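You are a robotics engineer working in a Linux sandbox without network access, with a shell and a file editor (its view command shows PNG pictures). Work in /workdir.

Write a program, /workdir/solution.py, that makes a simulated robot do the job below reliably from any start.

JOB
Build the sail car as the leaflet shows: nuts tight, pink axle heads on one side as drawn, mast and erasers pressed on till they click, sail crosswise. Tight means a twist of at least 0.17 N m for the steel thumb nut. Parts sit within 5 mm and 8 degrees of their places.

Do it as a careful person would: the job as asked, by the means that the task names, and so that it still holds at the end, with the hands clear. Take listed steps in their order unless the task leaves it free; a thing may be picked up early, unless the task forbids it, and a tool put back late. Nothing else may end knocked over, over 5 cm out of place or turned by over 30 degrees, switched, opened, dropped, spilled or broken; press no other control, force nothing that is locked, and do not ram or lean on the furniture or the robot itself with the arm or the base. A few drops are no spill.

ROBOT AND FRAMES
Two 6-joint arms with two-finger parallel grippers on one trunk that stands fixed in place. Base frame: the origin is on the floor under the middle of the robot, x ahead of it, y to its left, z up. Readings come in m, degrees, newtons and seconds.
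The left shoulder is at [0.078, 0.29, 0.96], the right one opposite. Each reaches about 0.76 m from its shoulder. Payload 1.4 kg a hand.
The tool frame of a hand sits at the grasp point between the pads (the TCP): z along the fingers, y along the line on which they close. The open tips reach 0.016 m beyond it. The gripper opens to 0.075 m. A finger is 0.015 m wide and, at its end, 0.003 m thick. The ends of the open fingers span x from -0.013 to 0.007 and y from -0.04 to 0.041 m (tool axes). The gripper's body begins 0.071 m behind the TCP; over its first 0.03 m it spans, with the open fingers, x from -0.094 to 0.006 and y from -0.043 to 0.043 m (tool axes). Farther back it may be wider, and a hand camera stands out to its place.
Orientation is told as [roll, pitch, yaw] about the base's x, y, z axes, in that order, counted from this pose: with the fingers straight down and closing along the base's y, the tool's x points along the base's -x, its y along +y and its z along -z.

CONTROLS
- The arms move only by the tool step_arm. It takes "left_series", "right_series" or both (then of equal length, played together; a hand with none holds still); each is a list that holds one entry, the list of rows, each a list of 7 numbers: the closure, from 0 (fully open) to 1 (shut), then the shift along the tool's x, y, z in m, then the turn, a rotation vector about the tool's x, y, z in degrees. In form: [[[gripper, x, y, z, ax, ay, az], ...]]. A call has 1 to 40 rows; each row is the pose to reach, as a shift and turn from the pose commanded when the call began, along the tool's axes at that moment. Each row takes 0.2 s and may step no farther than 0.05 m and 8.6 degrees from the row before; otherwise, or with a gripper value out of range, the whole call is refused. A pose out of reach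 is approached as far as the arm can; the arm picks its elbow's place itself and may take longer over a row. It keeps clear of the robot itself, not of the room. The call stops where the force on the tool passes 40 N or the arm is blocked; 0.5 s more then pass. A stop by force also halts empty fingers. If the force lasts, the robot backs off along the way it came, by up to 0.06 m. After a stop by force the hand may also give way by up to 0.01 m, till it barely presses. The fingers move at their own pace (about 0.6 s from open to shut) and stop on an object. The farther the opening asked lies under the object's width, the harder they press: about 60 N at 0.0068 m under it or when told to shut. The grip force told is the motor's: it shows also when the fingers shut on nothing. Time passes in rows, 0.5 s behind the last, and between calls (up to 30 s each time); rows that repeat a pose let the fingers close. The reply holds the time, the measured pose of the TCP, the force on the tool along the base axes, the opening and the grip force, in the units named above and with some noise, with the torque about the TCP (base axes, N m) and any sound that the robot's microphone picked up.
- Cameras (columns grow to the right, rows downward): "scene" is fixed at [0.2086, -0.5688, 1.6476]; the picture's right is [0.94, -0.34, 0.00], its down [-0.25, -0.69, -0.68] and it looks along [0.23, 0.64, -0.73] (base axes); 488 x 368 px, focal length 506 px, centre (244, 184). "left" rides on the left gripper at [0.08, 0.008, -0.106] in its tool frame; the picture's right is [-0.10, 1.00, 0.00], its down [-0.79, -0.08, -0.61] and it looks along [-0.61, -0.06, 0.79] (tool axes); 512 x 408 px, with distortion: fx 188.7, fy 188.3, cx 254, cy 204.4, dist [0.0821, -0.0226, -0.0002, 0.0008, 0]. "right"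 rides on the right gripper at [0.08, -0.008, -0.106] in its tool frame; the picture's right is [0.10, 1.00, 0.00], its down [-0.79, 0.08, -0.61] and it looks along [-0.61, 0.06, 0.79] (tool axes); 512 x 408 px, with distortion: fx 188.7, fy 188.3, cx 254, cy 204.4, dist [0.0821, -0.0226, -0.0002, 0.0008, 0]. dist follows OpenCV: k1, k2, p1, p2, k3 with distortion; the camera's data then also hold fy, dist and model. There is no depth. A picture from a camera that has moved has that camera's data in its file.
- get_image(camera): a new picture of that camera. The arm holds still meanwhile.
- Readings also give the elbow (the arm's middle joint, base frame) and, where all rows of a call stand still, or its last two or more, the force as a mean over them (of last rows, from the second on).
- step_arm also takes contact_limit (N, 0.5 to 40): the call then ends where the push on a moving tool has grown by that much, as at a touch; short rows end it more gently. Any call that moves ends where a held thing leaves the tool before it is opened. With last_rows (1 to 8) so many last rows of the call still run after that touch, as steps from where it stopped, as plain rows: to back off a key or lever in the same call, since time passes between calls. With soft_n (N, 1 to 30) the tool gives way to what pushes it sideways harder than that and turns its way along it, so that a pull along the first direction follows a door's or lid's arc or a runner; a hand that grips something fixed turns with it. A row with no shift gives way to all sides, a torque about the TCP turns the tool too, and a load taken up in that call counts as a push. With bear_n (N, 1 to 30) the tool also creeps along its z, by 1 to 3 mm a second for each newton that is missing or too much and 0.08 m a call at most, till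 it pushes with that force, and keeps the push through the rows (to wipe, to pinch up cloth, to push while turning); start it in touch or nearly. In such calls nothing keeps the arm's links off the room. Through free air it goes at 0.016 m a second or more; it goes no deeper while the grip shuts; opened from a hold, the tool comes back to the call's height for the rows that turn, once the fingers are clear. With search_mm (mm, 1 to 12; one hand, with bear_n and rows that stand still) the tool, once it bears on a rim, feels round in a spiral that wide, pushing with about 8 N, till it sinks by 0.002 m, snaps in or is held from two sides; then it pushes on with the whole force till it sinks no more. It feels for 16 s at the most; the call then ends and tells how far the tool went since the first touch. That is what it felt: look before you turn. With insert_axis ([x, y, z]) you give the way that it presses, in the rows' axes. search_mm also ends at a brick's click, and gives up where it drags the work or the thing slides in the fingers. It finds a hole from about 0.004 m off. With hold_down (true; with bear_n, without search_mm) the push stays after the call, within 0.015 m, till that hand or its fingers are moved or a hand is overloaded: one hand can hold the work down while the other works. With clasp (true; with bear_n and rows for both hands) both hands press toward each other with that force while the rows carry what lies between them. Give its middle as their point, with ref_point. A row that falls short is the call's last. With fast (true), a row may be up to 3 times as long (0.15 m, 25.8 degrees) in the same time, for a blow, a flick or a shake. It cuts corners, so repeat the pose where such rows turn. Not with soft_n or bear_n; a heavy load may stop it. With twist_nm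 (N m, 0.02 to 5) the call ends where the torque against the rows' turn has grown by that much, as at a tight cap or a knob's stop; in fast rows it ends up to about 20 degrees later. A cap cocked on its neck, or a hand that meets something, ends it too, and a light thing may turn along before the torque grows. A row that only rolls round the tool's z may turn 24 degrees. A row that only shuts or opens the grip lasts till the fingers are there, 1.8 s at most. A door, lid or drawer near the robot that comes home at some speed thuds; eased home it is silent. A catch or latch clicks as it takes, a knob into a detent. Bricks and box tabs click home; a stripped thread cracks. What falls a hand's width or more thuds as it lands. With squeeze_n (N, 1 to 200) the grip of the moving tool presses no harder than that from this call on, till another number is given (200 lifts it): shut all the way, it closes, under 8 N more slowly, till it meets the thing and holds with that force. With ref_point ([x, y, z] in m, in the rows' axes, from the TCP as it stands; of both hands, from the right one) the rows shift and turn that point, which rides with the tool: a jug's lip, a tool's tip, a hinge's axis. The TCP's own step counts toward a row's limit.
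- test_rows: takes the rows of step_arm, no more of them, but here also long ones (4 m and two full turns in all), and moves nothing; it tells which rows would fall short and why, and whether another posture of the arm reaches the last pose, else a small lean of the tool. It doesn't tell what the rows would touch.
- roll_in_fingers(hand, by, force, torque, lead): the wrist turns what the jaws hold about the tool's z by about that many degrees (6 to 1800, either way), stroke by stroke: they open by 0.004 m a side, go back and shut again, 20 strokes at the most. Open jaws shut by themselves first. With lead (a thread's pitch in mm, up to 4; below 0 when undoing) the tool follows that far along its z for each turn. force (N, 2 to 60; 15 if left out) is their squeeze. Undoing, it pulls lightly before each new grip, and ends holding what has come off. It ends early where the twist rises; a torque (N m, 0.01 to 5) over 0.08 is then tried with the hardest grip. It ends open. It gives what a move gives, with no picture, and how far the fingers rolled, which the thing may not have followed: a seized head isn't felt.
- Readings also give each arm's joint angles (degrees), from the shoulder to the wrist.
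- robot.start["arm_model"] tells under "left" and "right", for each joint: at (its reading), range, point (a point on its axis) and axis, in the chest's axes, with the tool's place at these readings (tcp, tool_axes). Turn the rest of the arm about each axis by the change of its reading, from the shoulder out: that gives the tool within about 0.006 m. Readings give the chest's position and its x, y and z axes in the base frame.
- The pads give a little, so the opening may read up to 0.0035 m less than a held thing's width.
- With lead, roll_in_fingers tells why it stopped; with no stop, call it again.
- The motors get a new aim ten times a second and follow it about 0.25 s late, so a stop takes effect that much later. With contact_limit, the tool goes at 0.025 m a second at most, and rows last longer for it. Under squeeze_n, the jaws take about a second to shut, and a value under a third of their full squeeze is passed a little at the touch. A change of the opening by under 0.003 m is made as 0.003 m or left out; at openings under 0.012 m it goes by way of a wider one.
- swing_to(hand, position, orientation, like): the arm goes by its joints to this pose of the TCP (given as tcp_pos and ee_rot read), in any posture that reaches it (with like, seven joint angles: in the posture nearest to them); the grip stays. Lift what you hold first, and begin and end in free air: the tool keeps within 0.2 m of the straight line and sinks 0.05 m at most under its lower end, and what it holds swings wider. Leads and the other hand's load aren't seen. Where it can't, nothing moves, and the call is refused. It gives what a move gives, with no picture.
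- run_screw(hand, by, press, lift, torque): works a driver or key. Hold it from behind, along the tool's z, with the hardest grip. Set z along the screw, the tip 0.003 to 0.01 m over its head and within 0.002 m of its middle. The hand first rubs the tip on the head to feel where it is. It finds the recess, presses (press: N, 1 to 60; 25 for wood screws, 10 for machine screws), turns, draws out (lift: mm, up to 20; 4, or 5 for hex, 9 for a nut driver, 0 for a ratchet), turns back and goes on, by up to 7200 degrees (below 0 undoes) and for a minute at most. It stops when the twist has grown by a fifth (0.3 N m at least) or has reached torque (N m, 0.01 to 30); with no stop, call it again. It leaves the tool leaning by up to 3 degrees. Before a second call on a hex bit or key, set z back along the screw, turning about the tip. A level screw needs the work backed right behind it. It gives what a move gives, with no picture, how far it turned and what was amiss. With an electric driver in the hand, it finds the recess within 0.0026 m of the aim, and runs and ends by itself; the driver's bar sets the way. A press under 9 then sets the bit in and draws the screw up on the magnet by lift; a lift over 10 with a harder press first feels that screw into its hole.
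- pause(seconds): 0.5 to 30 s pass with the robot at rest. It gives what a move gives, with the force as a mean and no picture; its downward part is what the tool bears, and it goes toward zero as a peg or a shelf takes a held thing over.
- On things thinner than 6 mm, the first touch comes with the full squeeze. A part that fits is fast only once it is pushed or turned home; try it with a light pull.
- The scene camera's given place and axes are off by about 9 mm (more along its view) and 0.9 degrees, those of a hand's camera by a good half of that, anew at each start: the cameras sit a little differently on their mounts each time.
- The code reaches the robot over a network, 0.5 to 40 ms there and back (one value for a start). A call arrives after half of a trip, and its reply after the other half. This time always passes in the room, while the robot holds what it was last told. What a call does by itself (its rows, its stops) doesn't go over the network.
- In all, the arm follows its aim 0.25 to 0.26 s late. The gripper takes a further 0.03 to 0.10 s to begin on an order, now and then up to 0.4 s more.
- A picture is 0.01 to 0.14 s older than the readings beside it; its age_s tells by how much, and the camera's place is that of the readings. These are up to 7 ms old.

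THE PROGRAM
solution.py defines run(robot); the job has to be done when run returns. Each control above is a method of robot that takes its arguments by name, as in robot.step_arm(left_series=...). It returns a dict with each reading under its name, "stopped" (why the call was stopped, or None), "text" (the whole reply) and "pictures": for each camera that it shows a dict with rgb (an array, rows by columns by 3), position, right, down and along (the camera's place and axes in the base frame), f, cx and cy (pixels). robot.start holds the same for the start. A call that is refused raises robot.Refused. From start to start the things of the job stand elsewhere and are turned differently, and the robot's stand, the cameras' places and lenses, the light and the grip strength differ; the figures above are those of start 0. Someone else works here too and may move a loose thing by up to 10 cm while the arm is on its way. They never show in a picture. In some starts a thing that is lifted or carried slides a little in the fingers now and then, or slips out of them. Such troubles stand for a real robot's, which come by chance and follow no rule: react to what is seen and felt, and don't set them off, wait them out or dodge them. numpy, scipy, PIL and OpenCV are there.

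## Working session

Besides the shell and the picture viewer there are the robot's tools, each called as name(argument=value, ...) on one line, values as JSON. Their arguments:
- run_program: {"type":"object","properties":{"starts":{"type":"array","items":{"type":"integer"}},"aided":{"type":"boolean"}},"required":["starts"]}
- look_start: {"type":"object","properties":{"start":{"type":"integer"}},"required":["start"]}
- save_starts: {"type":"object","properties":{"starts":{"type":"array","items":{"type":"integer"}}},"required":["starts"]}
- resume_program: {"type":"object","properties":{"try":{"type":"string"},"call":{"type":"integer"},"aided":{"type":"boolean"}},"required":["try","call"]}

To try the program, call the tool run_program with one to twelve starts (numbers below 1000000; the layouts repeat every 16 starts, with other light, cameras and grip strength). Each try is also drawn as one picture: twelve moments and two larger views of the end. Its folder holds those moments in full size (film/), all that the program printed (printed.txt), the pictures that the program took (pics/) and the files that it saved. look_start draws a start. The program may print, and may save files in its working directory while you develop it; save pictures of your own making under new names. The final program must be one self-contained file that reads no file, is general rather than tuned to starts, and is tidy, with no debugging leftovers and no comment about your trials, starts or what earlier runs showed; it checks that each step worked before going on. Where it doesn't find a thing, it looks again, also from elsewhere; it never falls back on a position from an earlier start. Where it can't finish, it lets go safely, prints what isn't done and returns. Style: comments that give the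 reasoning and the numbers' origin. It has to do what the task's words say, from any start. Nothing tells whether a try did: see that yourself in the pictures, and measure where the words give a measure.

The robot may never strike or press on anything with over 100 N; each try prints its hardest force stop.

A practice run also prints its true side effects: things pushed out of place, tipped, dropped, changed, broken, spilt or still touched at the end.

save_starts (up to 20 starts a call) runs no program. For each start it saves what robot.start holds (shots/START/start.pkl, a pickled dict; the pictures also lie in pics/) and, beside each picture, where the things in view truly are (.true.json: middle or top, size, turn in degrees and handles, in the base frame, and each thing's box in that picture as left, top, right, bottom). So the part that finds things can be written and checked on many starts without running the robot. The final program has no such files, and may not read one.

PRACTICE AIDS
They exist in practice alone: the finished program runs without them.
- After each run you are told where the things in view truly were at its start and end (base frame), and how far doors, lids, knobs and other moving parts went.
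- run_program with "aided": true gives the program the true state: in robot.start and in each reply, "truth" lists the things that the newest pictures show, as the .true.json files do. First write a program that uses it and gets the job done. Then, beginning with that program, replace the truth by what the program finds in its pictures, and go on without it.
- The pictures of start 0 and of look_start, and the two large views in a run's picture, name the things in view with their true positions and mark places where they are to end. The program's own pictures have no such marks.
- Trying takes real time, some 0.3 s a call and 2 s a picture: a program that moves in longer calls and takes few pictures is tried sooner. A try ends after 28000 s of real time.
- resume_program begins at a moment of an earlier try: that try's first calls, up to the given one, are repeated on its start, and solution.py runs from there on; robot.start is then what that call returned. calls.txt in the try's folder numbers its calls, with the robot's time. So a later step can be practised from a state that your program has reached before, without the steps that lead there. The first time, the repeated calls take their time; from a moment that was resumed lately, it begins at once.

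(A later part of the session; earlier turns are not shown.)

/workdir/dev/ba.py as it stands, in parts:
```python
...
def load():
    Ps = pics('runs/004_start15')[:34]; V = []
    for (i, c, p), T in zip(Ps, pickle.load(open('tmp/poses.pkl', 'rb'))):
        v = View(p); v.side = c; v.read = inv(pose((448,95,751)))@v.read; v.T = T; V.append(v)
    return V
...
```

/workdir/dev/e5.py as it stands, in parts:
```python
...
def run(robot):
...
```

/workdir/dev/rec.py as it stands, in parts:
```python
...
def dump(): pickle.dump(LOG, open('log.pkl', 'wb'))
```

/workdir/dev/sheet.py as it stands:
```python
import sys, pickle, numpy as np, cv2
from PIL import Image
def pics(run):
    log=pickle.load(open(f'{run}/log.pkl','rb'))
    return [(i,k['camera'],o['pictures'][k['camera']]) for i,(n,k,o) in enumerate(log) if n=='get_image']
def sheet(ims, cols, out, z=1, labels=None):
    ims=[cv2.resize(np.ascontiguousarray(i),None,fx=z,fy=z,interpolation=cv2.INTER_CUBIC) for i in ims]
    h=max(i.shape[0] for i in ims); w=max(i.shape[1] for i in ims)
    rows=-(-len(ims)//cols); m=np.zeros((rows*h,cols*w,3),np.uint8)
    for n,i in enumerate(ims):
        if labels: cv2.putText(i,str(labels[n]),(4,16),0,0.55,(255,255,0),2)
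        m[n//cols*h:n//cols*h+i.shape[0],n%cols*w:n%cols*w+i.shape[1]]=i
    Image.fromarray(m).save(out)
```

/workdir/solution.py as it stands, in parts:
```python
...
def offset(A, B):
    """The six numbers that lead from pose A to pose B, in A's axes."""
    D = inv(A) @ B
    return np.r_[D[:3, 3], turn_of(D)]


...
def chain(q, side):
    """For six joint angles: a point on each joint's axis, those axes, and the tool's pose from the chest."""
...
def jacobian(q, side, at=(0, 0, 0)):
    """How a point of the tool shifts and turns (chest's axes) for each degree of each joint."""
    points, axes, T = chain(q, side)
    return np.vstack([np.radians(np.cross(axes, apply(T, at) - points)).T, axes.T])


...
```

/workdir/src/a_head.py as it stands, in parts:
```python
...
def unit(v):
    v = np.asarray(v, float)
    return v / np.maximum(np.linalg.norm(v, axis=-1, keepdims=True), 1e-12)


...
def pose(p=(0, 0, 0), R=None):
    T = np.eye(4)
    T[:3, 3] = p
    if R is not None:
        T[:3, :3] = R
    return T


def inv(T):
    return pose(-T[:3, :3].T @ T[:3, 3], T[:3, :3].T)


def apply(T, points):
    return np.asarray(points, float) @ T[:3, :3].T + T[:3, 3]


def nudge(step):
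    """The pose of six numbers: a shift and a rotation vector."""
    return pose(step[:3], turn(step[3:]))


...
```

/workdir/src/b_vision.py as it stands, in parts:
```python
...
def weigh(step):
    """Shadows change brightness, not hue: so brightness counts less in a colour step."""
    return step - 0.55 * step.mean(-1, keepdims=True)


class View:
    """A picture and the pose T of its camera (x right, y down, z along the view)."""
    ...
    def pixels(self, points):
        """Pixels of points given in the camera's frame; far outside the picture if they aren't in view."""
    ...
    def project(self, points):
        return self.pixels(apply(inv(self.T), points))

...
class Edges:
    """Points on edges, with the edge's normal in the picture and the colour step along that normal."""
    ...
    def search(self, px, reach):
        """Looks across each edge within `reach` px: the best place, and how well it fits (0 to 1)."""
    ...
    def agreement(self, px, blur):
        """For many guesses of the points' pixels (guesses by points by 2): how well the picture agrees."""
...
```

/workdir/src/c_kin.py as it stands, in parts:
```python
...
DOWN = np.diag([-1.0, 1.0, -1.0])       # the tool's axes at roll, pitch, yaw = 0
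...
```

```bash
cd /workdir; ls -la --time-style=full-iso runs/007_start3 runs/007_start4 | cut -c30-; python - <<'EOF'
import pickle
exec(open('solution.py').read())
D=pickle.load(open('runs/007_start3/data.pkl','rb'))
q0=D[0][3];c0=D[0][2]
for tag,n,c,q,w,t,st in D[10:48]:
    C,T=chain(c,-1)[2],chain(q,-1)[2]
    tau=np.degrees(jacobian(q,-1)[:3].T@w[:3])/1000+jacobian(q,-1)[3:].T@w[3:]
    print(c-c0, q-c0, offset(C,T), 'tau/k',np.degrees(-tau/K).round(1))
EOF
```

```text
096 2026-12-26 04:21:26.229311040 +0000 .
096 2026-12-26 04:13:52.545294458 +0000 ..
976 1970-01-01 00:00:00.000000000 +0000 calls.txt
305 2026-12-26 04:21:03.621754469 +0000 data.pkl
096 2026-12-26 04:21:26.209311039 +0000 film
264 1970-01-01 00:00:00.000000000 +0000 film.png
564 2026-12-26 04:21:03.617428399 +0000 log.pkl
096 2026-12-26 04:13:47.315225695 +0000 pics
286 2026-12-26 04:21:03.613310213 +0000 printed.txt
787 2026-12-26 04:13:46.775383647 +0000 solution.py



096 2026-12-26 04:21:31.165311220 +0000 .
096 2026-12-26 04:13:52.545294458 +0000 ..
976 1970-01-01 00:00:00.000000000 +0000 calls.txt
305 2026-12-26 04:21:06.927767152 +0000 data.pkl
096 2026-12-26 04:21:31.145311220 +0000 film
863 1970-01-01 00:00:00.000000000 +0000 film.png
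766 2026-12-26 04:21:06.923821982 +0000 log.pkl
096 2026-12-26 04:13:53.108151539 +0000 pics
286 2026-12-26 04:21:06.921310334 +0000 printed.txt
787 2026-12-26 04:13:52.549277033 +0000 solution.py
[1. 0. 0. 0. 0. 0.] [ 0.92  0.25 -0.85  0.62 -0.18  0.1 ] [-1.57  0.38 -1.25 -0.12  0.1   0.17] tau/k [  0.6  -0.7  -1.6 -10.8  -1.1   1.5]
[1.1 0.  0.  0.  0.  0. ] [ 0.93  0.15 -0.7   0.48 -0.13  0.1 ] [-2.05 -0.39 -1.25 -0.08 -0.    0.26] tau/k [ 0.1  0.  -0.2 -1.4 -0.1  0.1]
[1.2 0.  0.  0.  0.  0. ] [ 1.08  0.09 -0.66  0.48 -0.16  0.22] [-1.87  0.06 -1.66 -0.14 -0.    0.35] tau/k [-0.3  0.8  1.9 12.5  0.9 -0.8]
[1.3 0.  0.  0.  0.  0. ] [ 1.06  0.09 -0.02 -0.09 -0.24 -0.05] [-0.67 -1.1   0.98 -0.12  0.1   0.17] tau/k [ 0.2 -0.1  0.2  2.4 -0.6 -0.2]
[1.4 0.  0.  0.  0.  0. ] [ 1.24  0.2  -0.18  0.09 -0.21 -0.04] [-0.15 -0.65  1.06 -0.06  0.2   0.08] tau/k [ 0.5  0.1  0.5  3.8 -1.4  0.3]
[1.5 0.  0.  0.  0.  0. ] [ 1.29  0.19 -0.11  0.02 -0.23 -0.09] [-0.2  -1.01  1.31 -0.06  0.2   0.08] tau/k [ 0.3 -0.2 -0.2 -1.  -0.7  0.3]
[1.5 0.1 0.  0.  0.  0. ] [ 1.34  0.15 -0.04 -0.05 -0.3  -0.05] [-0.38 -0.35  0.46 -0.21  0.11  0.1 ] tau/k [ 0.1  0.1  0.2  1.  -0.5  0.1]
[1.5 0.2 0.  0.  0.  0. ] [ 1.34  0.13  0.1  -0.12 -0.21 -0.04] [-0.51 -0.69  0.13 -0.16  0.03  0.12] tau/k [ 0.2  0.4  0.7  4.1 -0.6 -0.1]
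[1.5 0.3 0.  0.  0.  0. ] [ 1.34  0.11  0.18 -0.18 -0.21 -0.04] [-0.77 -0.63 -0.46 -0.2  -0.06  0.15] tau/k [-0.   0.2  0.5  3.3 -0.  -0.2]
[1.5 0.4 0.  0.  0.  0. ] [ 1.32  0.42 -0.39  0.52 -0.27 -0.05] [-0.57 -0.96 -1.26 -0.09  0.26  0.08] tau/k [  0.5  -0.6  -1.5 -10.5  -0.9   1.2]
[1.5 0.5 0.  0.  0.  0. ] [ 1.34  0.42 -0.32  0.46 -0.27 -0.04] [-0.8  -0.8  -1.76 -0.14  0.17  0.1 ] tau/k [ 0.2 -0.4 -0.6 -3.3 -0.4  0.4]
[1.5 0.6 0.  0.  0.  0. ] [ 1.27  0.51 -0.4   0.42 -0.29 -0.1 ] [-1.6  -1.06 -1.88 -0.19  0.09  0.12] tau/k [-0.1  0.  -0.6 -5.5  0.2  0.6]
[1.5 0.7 0.  0.  0.  0. ] [ 1.39  0.48 -0.21  0.2  -0.2  -0.01] [-1.58 -0.2  -2.28 -0.24 -0.1   0.14] tau/k [ 0.1  0.7  0.8  3.8 -0.4  0.1]
[1.5 0.8 0.  0.  0.  0. ] [ 1.38  0.42  0.12 -0.07 -0.2  -0.02] [-1.42 -0.34 -2.18 -0.28 -0.18  0.16] tau/k [-0.2  0.3  0.6  3.2  0.4 -0.2]
[1.5 0.9 0.  0.  0.  0. ] [ 1.36  0.56  0.04  0.07 -0.26 -0.08] [-1.2  -0.57 -2.22 -0.27 -0.07  0.09] tau/k [ 0.2 -0.2 -0.5 -3.6 -0.4  0.6]
[1.5 1.  0.  0.  0.  0. ] [ 1.36  0.64 -0.12  0.15 -0.25 -0.08] [-1.86 -0.32 -2.96 -0.32 -0.15  0.12] tau/k [ 0.2  0.1  0.1  0.1 -0.8  0.5]
[1.5 1.1 0.  0.  0.  0. ] [ 1.38  0.86 -0.2   0.25 -0.26 -0.02] [-1.41 -0.25 -2.45 -0.27 -0.04  0.14] tau/k [  0.4  -1.1  -2.4 -15.5  -0.7   1.3]
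[1.5 1.2 0.  0.  0.  0. ] [ 1.4   0.75 -0.09  0.16 -0.2  -0.02] [-2.01 -0.2  -3.55 -0.31 -0.22  0.16] tau/k [-0.  -0.5 -0.7 -3.6 -0.   0.5]
[1.5 1.3 0.  0.  0.  0. ] [ 1.4   0.83 -0.22  0.22 -0.2  -0.01] [-2.63  0.04 -4.2  -0.36 -0.31  0.18] tau/k [-0.3  0.4 -0.  -2.   0.6  0.2]
[1.5 1.4 0.  0.  0.  0. ] [ 1.43  1.21 -0.32  0.3  -0.16  0.09] [-1.57  0.14 -2.53 -0.21 -0.09  0.2 ] tau/k [  0.6  -1.4  -2.9 -18.5  -1.3   2.2]
[1.5 1.5 0.  0.  0.  0. ] [ 1.36  1.2  -0.36  0.34 -0.18  0.03] [-2.38 -0.32 -3.42 -0.26 -0.18  0.22] tau/k [-0.2 -0.2 -0.3 -2.   0.6  0.2]
[1.5 1.6 0.  0.  0.  0. ] [ 1.3   1.32 -0.38  0.32 -0.25 -0.01] [-2.63 -0.56 -3.25 -0.3  -0.17  0.24] tau/k [ 0.2  0.3  0.2  0.6 -0.7 -0.1]
[1.5 1.6 0.  0.1 0.  0. ] [ 1.3   1.32 -0.36  0.3  -0.25 -0.01] [-2.95 -0.35 -3.1  -0.35 -0.25  0.26] tau/k [-0.1  0.2  0.3  1.5  0.2 -0.1]
[1.5 1.6 0.  0.2 0.  0. ] [ 1.34  1.36 -0.35  0.39 -0.24 -0.04] [-2.69 -0.12 -2.87 -0.34 -0.24  0.19] tau/k [ 0.  -0.2 -0.4 -2.5  0.1  0.4]
[1.5 1.6 0.  0.3 0.  0. ] [ 1.37  1.3  -0.28  0.37 -0.23 -0.01] [-2.81  0.2  -3.02 -0.39 -0.32  0.22] tau/k [ 0.1  0.1  0.1  0.6 -0.1 -0.1]
[1.5 1.6 0.  0.4 0.  0. ] [ 1.37  1.3  -0.26  0.35 -0.23 -0.01] [-3.13  0.42 -2.87 -0.43 -0.41  0.24] tau/k [-0.   0.4  0.3  0.9  0.   0.1]
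[1.5 1.6 0.  0.5 0.  0. ] [ 1.38  1.61 -0.85  1.33 -0.23 -0.04] [-1.87 -0.22 -3.15 -0.16  0.1   0.07] tau/k [ 0.1 -0.1 -0.3 -2.   0.1  0.2]
[1.5 1.6 0.  0.6 0.  0. ] [ 1.39  1.62 -0.86  1.33 -0.23 -0.03] [-2.19  0.1  -3.   -0.21  0.02  0.09] tau/k [ 0.   0.1 -0.2 -1.9 -0.   0.1]
[1.5 1.6 0.  0.7 0.  0. ] [ 1.38  1.62 -0.48  1.23 -0.16  0.01] [-0.98 -0.62 -1.63 -0.06  0.13  0.11] tau/k [-0.2  0.5  0.6  3.1  0.4 -0.2]
[1.5 1.6 0.  0.8 0.  0. ] [ 1.38  1.59 -0.42  1.19 -0.15  0.01] [-1.21 -0.4  -1.51 -0.1   0.05  0.13] tau/k [-0.2  0.2  0.3  2.   0.6 -0.3]
[1.5 1.6 0.  0.9 0.  0. ] [ 1.34  1.64 -0.03  0.96 -0.21 -0.08] [-0.13 -0.82  0.35 -0.09  0.16  0.05] tau/k [-0.   0.2  0.4  2.5  0.  -0.3]
[1.5 1.6 0.  1.  0.  0. ] [ 1.37  1.71 -0.12  1.22 -0.21 -0.  ] [ 0.36 -0.68  0.39 -0.04  0.28  0.07] tau/k [-0.1 -0.2 -0.3 -1.5  0.2  0.1]
[1.5 1.6 0.  1.1 0.  0. ] [ 1.37  1.71 -0.12  1.22 -0.21 -0.  ] [ 0.   -0.46  0.45 -0.08  0.19  0.09] tau/k [-0.  -0.2 -0.2 -1.   0.1  0.1]
[1.5 1.6 0.  1.2 0.  0. ] [ 1.44  1.68 -0.09  1.57 -0.19  0.04] [ 1.21 -0.59  0.09  0.03  0.4   0.01] tau/k [ -0.   -1.2  -2.5 -15.7   0.1   1.5]
[1.5 1.6 0.  1.3 0.  0. ] [ 1.31  1.63 -0.12  1.51 -0.24 -0.02] [-0.19 -1.01 -0.04 -0.08  0.22  0.13] tau/k [ 0.1  0.4  0.4  2.  -0.3 -0.2]
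[1.5 1.6 0.  1.4 0.  0. ] [ 1.34  1.61 -0.05  1.45 -0.26 -0.08] [-0.34 -0.59  0.04 -0.16  0.13  0.06] tau/k [-0.3  0.4  0.6  3.6  0.9 -0.5]
[1.5 1.6 0.  1.5 0.  0. ] [ 1.39  1.55  0.15  1.8  -0.21 -0.04] [ 1.58 -1.29  0.06  0.05  0.44 -0.02] tau/k [ 0.3 -0.4 -0.4 -1.7 -0.6  0.6]
[1.5 1.6 0.  1.6 0.  0. ] [ 1.43  1.47  0.21  1.73 -0.14 -0.02] [ 1.06 -0.89 -0.25  0.    0.26  0.  ] tau/k [ 0.1  0.2  0.1 -0.5 -0.4  0. ]
```

```bash
cd /workdir; for r in runs/00[3-6]*; do echo $r $(stat -c %y $r/solution.py | cut -c12-19) $(stat -c %y $r/printed.txt | cut -c12-19) $(tail -1 $r/calls.txt | cut -c1-60) $(ls $r/pics/*.png | wc -l); done; nproc; python - <<'EOF'
import json,glob
for s in range(16):
    T={}
    for f in glob.glob(f'shots/{s}/pics/*.true.json'):
        d=json.load(open(f))
        for t in (d if isinstance(d,list) else d.get('things',d)):
            T[t['name']]=t
    if s==0: print(list(T)); print([t for n,t in T.items() if 'leaf' in n or 'sheet' in n or 'instr' in n])
    for n,t in T.items():
        if 'leaf' in n: print(s,{k:v for k,v in t.items() if k not in('name','box')})
EOF
```

```text
runs/003_start0 03:40:13 03:40:56 37 28.5 s get_image 20
runs/004_start15 03:44:06 03:45:36 83 72.0 s get_image 46
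runs/005_start15 03:54:30 03:56:55 69 77.7 s get_image 17
runs/006_start15 04:06:47 04:10:36 92 102.6 s step_arm 3
2
['yellow axle pencil', 'blue car wheel', 'green car deck', 'striped card sail', 'white hub eraser', 'steel thumb nut', 'purple mast pencil', 'orange mast eraser', 'car chassis', 'sail car kit board']
[]
```

```bash
cd /workdir
cat > dev/wire2.py <<'EOF'
import sys, pickle, time, json; sys.path.insert(0,'dev')
for f in ('src/a_head.py','src/b_vision.py','src/c_kin.py'): exec(open(f).read())
from sheet import *
np.set_printoptions(precision=2,suppress=True,linewidth=160)
def tcp(o, s): return pose(1000*np.array(o[s+'_tcp_pos']), Rotation.from_euler('xyz', o[s+'_ee_rot'], degrees=True).as_matrix()@DOWN)
def runviews(run):
    log = pickle.load(open(run+'/log.pkl','rb')); out = []
    for n,k,o in log:
        if 'left_tcp_pos' in o: last = o
        if n == 'get_image' and k['camera'] != 'scene':
            s = k['camera']; v = View(o['pictures'][s]); v.side = s; v.gap = 1000*last[s+'_finger_gap']; v.M = inv(tcp(last, s))@v.read; v.o = last; out.append(v)
    return out
if __name__ == '__main__':
    groups = {}
    for st in range(16):
        d = pickle.load(open(f'shots/{st}/start.pkl','rb'))
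        for s in ('left','right'):
            v = View(d['pictures'][s]); v.side = s; v.gap = 75.; v.M = inv(tcp(d, s))@v.read; groups[st, s] = [v]
    r3, r4, r5 = runviews('runs/003_start0'), runviews('runs/004_start15'), runviews('runs/005_start15')
    for v in r3[1:7]+r3[-3:]: groups[0, v.side].append(v)
    for v in [r4[k] for k in (3,5,12,13,17,25,27,34,35,37,39,41)]+r5[:3]+r5[4:13:2]: groups[15, v.side].append(v)
    print([ (k, [round(v.gap) for v in g]) for k,g in groups.items() if len(g)>1])
    print('M spread', np.array([offset(groups[0,'left'][0].M, g[0].M) for k,g in groups.items() if k[1]=='left']).std(0), np.array([offset(groups[15,'left'][0].M, v.M) for v in groups[15,'left']]).std(0))
    W = [(-1, [[7.3,-1.8,11.8],[7.3,-6.4,-14.1],[7,-24,-55.5],[7,-24.3,-63.5],[-40,-24,-63.5]]),
         (-1, [[-52,-1,-43],[-17.5,0,-0.3],[-5,0,14.3],[7,0,14.3]]),
         (1, [[-42,24,-70],[6,23.5,-70.7],[6.5,23,-53.6],[7.4,6.6,-15],[6,3,13.5]]),
         (1, [[3,0,14.3],[-5.7,0,14.3],[-18.5,0,-0.4],[-48,0,-38]]),
         (1, [[7.5,-12.2,-65.4],[7.3,-32,-65.3]]), (0, [[-.5,-1.3,-71.4],[-.4,-19.4,-71.4]])]
    V0 = np.vstack([w[1] for w in W]).astype(float); seg = []; k = 0; fin = []; v0 = r3[6]; v0.T = v0.M
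    for f, Pw in W:
        Pw = np.array(Pw)
        for i in range(len(Pw)-1):
            n = max(2, int(np.linalg.norm(np.diff(v0.project(Pw[i:i+2]+[0,f*37.5,0]),axis=0))/2.5))
            for t in (np.arange(n)+.5)/n*.9+.05: seg.append((k+i, t, f))
        k += len(Pw); fin += [f]*len(Pw)
    seg = np.array(seg); si = seg[:,0].astype(int); tt = seg[:,1:2]; ff = seg[:,2]
    def pts(Vx, v, dt=0): return (Vx[si]*(1-tt-dt)+Vx[si+1]*(tt+dt)+np.outer(ff*v.gap/2, Y))*[1, 1 if v.side == 'left' else -1, 1]
    Vx = V0.copy(); mounts = {k: np.zeros(6) for k in groups}; PR = np.array([3.5,3.5,3.5,.35,.35,.35])
    def wire_edges(v, Vx):
        Pw = pts(Vx, v); run = v.project(pts(Vx, v, .01))-v.project(Pw)
        return Edges(v, Pw, unit(run[:, ::-1]*[-1, 1])*(1 if v.side == 'left' else -1), np.tile(weigh(np.ones(3)*.9), (len(Pw), 1)), np.ones(len(Pw)))
    for k, g in groups.items():
        for v in g: v.T = g[0].M
        es = [wire_edges(v, Vx) for v in g if v.gap > 70]
        G = np.array(list(itertools.product(np.arange(-10.5,10.6,1.5), repeat=3)))
        sc = sum(e.agreement(e.view.pixels(apply(inv(g[0].M), e.points)[None]-G[:,None]), 2) for e in es[:3])
        mounts[k][:3] = G[sc.argmax()]
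    keys = list(groups)
    for it, reach in enumerate((5, 5, 4, 4, 3, 3, 3, 3, 2, 2, 2, 2, 2, 1.5, 1.5, 1.5)):
        nV = Vx.size; N = nV+6*len(keys); H = np.zeros((N,N)); b = np.zeros(N); res = []; shares = []; segres = []
        for gi, k in enumerate(keys):
            for v in groups[k]:
                M = groups[k][0].M; v.T = M@nudge(mounts[k]); e = wire_edges(v, Vx); px = v.project(e.points); found, fit = e.search(px, reach)
                if v.gap < 70: fit = fit*((si < 4) | ((si >= 9) & (si < 13)) | ((v.gap > 30) & (si < 17)))
                gap = ((found-px)*e.normal).sum(1); J = np.zeros((len(px), nV+6))
                for a in range(3):
                    d = ((v.project(e.points+.01*np.eye(3)[a]*[1, 1 if v.side == 'left' else -1, 1])-px)*e.normal).sum(1)/.01
                    J[np.arange(len(px)), si*3+a] += d*(1-tt[:,0]); J[np.arange(len(px)), si*3+3+a] += d*tt[:,0]
                for a in range(6): J[:, nV+a] = ((v.pixels(apply(inv(M@nudge(mounts[k]+.01*np.eye(6)[a])), e.points))-px)*e.normal).sum(1)/.01
                w = fit/(1+(gap/max(.45, reach/3))**2)**1.5*3; idx = np.r_[np.arange(nV), nV+6*gi+np.arange(6)]
                H[np.ix_(idx,idx)] += J.T@(J*w[:,None]); b[idx] += J.T@(gap*w); res.append(gap[fit > .5]); hit = (fit > .3) & (abs(gap) < 1); shares.append(hit.mean())
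                if v.gap > 70: segres.append([hit[si == s].mean() for s in np.unique(si)])
        sd = np.full(V0.shape, 1.5); sd[[6,7,8,14,15,16], 1] = .05; sd[[0,1,12,13], 0] = .3
        pr = np.r_[1/sd.ravel()**2, np.tile(1/PR**2, len(keys))]
        x = np.linalg.solve(H+np.diag(pr), b-pr*np.r_[(Vx-V0).ravel(), np.concatenate([mounts[k] for k in keys])])
        Vx += x[:nV].reshape(-1,3)
        for gi, k in enumerate(keys): mounts[k] += x[nV+6*gi:][:6]
    print(np.median(np.abs(np.concatenate(res))).round(3), np.min(shares).round(2), np.mean(shares).round(2), np.mean(segres,0))
    k = 0
    for f, Pw in W: print((f, Vx[k:k+len(Pw)].round(2).tolist())); k += len(Pw)
    Ms = np.array([mounts[k] for k in keys]); print('mount mean', Ms[::2].mean(0), Ms[1::2].mean(0), 'sd', Ms.std(0)); print(mounts[15,'left'], mounts[15,'right'])
    print([(k, round(v.gap), float(np.round(s,2))) for (k,v),s in zip([(k,v) for k in keys for v in groups[k]], shares) if s < .6])
    pickle.dump((W, Vx, mounts), open('tmp/wire.pkl','wb'))
    ims = []
    for v in (groups[15,'left'][3], groups[2,'left'][0], groups[0,'right'][0], groups[11,'left'][0]):
        im = cv2.resize(v.rgb.astype(np.uint8), None, fx=2.5, fy=2.5, interpolation=cv2.INTER_CUBIC)
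        for p in v.project(pts(Vx, v)): cv2.circle(im, tuple(np.rint((p+.5)*2.5-.5).astype(int)), 1, (255,0,0), -1)
        ims.append(im[400:950, 220:1100])
    sheet(ims, 2, 'tmp/a.png')
EOF
time python dev/wire2.py
```

```text
[((0, 'left'), [75, 75, 75, 75, 75, 75, 75]), ((0, 'right'), [75, 75, 75, 75]), ((15, 'left'), [75, 75, 75, 75, 75, 75, 75, 0, 19, 37, 75, 0, 38, 19, 52]), ((15, 'right'), [75, 75, 75, 75, 0, 0, 0])]
M spread [0.84 0.47 0.31 0.06 0.06 0.04] [0.45 0.49 0.49 0.07 0.05 0.05]
0.071 0.24 0.84 [0.96 0.93 0.93 0.92 0.97 0.97 0.94 0.98 1.   0.97 0.89 0.67 0.79 0.95 0.96 0.57]
(-1, [[7.25, -1.66, 11.77], [7.43, -6.22, -14.96], [7.77, -23.03, -56.2], [6.3, -24.52, -63.27], [-40.0, -24.09, -63.42]])
(-1, [[-53.45, -1.75, -41.74], [-18.3, 0.01, -0.18], [-5.13, 0.0, 14.53], [6.95, -0.0, 13.65]])
(1, [[-41.98, 25.21, -69.89], [3.92, 24.64, -70.3], [7.11, 22.29, -51.8], [7.73, 6.48, -15.38], [6.21, 2.38, 13.69]])
(1, [[3.01, -0.0, 14.53], [-5.62, -0.01, 14.79], [-18.73, -0.01, 0.04], [-49.49, 1.84, -36.65]])
(1, [[7.16, -12.2, -65.35], [6.92, -31.99, -65.25]])
(0, [[-0.68, -1.3, -71.55], [-0.47, -19.4, -71.66]])
mount mean [ 2.06  2.25  0.12 -0.06 -0.11 -0.  ] [ 0.13  0.95  0.65 -0.04 -0.12 -0.07] sd [3.63 2.81 5.64 0.31 0.23 0.3 ]
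[ 4.42  4.47  1.78 -0.11 -0.21 -0.07] [ 5.37 -4.   -0.9   0.34  0.08 -0.42]
[((15, 'left'), 0, 0.36), ((15, 'left'), 19, 0.24), ((15, 'left'), 0, 0.35), ((15, 'left'), 38, 0.55), ((15, 'left'), 19, 0.25), ((15, 'right'), 0, 0.37), ((15, 'right'), 0, 0.32), ((15, 'right'), 0, 0.33)]
real	0m8.934s
user	0m10.473s
sys	0m0.809s
```

View /workdir/tmp/a.png

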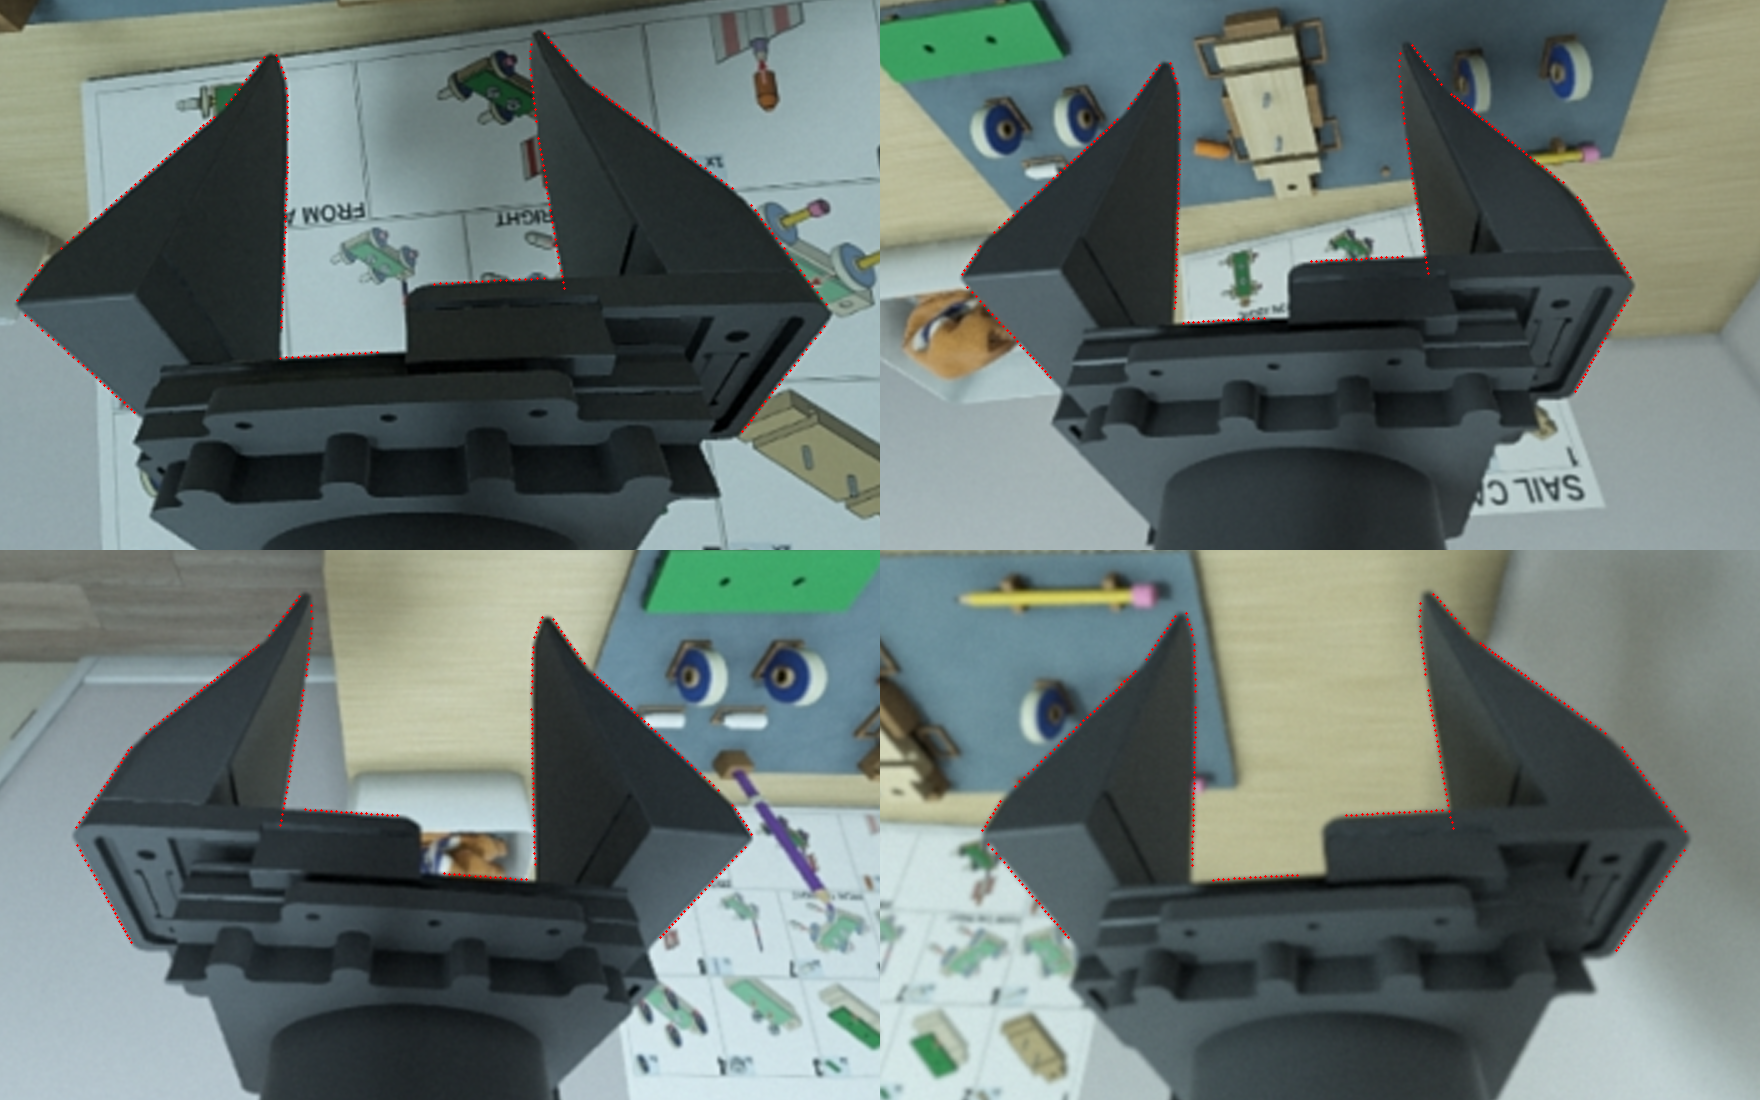

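```bash
cd /workdir; python - <<'EOF'
__name__='x'
exec(open('dev/wire2.py').read())
def nominal(side):
    sg = 1 if side == 'left' else -1
    u, _, v = np.linalg.svd(np.array([[-sg*.0984, .9951, 0], [-.789, -sg*.078, -.609], [-.606, -sg*.06, .793]]).T)
    return pose((80, sg*8, -106), u@v)
for r in ('003_start0','004_start15','005_start15'):
    V=runviews('runs/'+r)
    for s in ('left','right'):
        O=np.array([offset(nominal(s),v.M) for v in V if v.side==s]); print(r,s,len(O),np.median(O,0),O.std(0))
        if r[2]=='5': print(O)
for st in range(6):
    d = pickle.load(open(f'shots/{st}/start.pkl','rb'))
    print(st,[offset(nominal(s),inv(tcp(d,s))@View(d['pictures'][s]).read) for s in ('left','right')], d['pictures']['left']['f'], d['pictures']['left'].get('age_s'))
print({k:v for k,v in d['pictures']['left'].items() if k!='rgb'}); print([float(x) for x in d['pictures']['left']['position']])
EOF
```

```text
003_start0 left 13 [-0.01  0.31 -1.18 -0.17 -0.01 -0.11] [0.19 0.49 0.27 0.09 0.04 0.04]
003_start0 right 3 [ 0.57  0.87  0.2  -0.12 -0.09  0.03] [0.16 0.1  0.09 0.06 0.03 0.04]
004_start15 left 23 [-1.16  0.79  0.48 -0.24  0.07  0.05] [0.52 0.32 0.43 0.08 0.05 0.04]
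004_start15 right 19 [ 0.24  0.52 -0.23 -0.31 -0.02  0.11] [0.33 0.23 0.16 0.05 0.05 0.06]
005_start15 left 5 [-1.06  0.89  0.6  -0.26  0.06  0.03] [0.47 0.61 0.68 0.07 0.04 0.04]
[[-1.06  0.89  0.6  -0.26  0.11  0.04]
 [-1.4   1.02  0.75 -0.2   0.11  0.03]
 [-1.36  0.17 -0.24 -0.29  0.06 -0.01]
 [-0.09  1.36  1.12 -0.12  0.04  0.04]
 [-1.   -0.32 -0.72 -0.32  0.03 -0.07]]
005_start15 right 9 [ 0.18  0.47 -0.27 -0.31  0.03  0.11] [0.23 0.12 0.17 0.04 0.04 0.02]
[[ 0.14  0.4  -0.27 -0.25  0.03  0.14]
 [ 0.16  0.16 -0.51 -0.27  0.06  0.1 ]
 [-0.19  0.43 -0.33 -0.28  0.06  0.12]
 [ 0.12  0.46 -0.45 -0.26  0.04  0.12]
 [ 0.26  0.5  -0.02 -0.36 -0.    0.09]
 [ 0.19  0.47 -0.08 -0.38  0.02  0.08]
 [ 0.18  0.61 -0.05 -0.31  0.03  0.09]
 [ 0.61  0.52 -0.09 -0.33 -0.05  0.11]
 [ 0.59  0.51 -0.3  -0.33 -0.07  0.11]]
0 [array([ 0.2 , -0.85, -0.24, -0.2 , -0.04, -0.03]), array([ 0.8 ,  0.62,  0.24, -0.2 , -0.12, -0.02])] 188.7 0.025
1 [array([-1.37,  0.44,  0.08, -0.19,  0.06, -0.01]), array([ 0.1 ,  0.36, -0.26, -0.22, -0.06, -0.01])] 188.7 0.113
2 [array([ 0.22, -0.72,  0.65, -0.17,  0.09,  0.04]), array([ 0.73,  0.93,  0.05, -0.22,  0.08,  0.07])] 188.7 0.041
3 [array([-1.06,  0.07, -0.07, -0.16,  0.03, -0.04]), array([ 0.41,  0.4 , -0.35, -0.17, -0.01,  0.03])] 188.7 0.023
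4 [array([-1.26, -0.31, -0.22, -0.24,  0.08, -0.03]), array([ 0.69,  0.54, -0.17, -0.22, -0.05,  0.1 ])] 188.7 0.035
5 [array([-1.51, -0.14,  0.14, -0.19, -0.07, -0.03]), array([ 0.35,  0.19, -0.29, -0.15, -0.04,  0.05])] 188.7 0.031
{'position': array([0.22, 0.14, 1.09]), 'right': array([0.1 , 1.  , 0.01]), 'down': array([ 0.8 , -0.09,  0.6 ]), 'along': array([ 0.6 , -0.05, -0.8 ]), 'f': 188.7, 'cx': 254.0, 'cy': 204.4, 'fy': 188.3, 'dist': array([ 0.08, -0.02, -0.  ,  0.  ,  0.  ]), 'model': 'radial', 'age_s': 0.031}
[0.2245, 0.1418, 1.0918]
```

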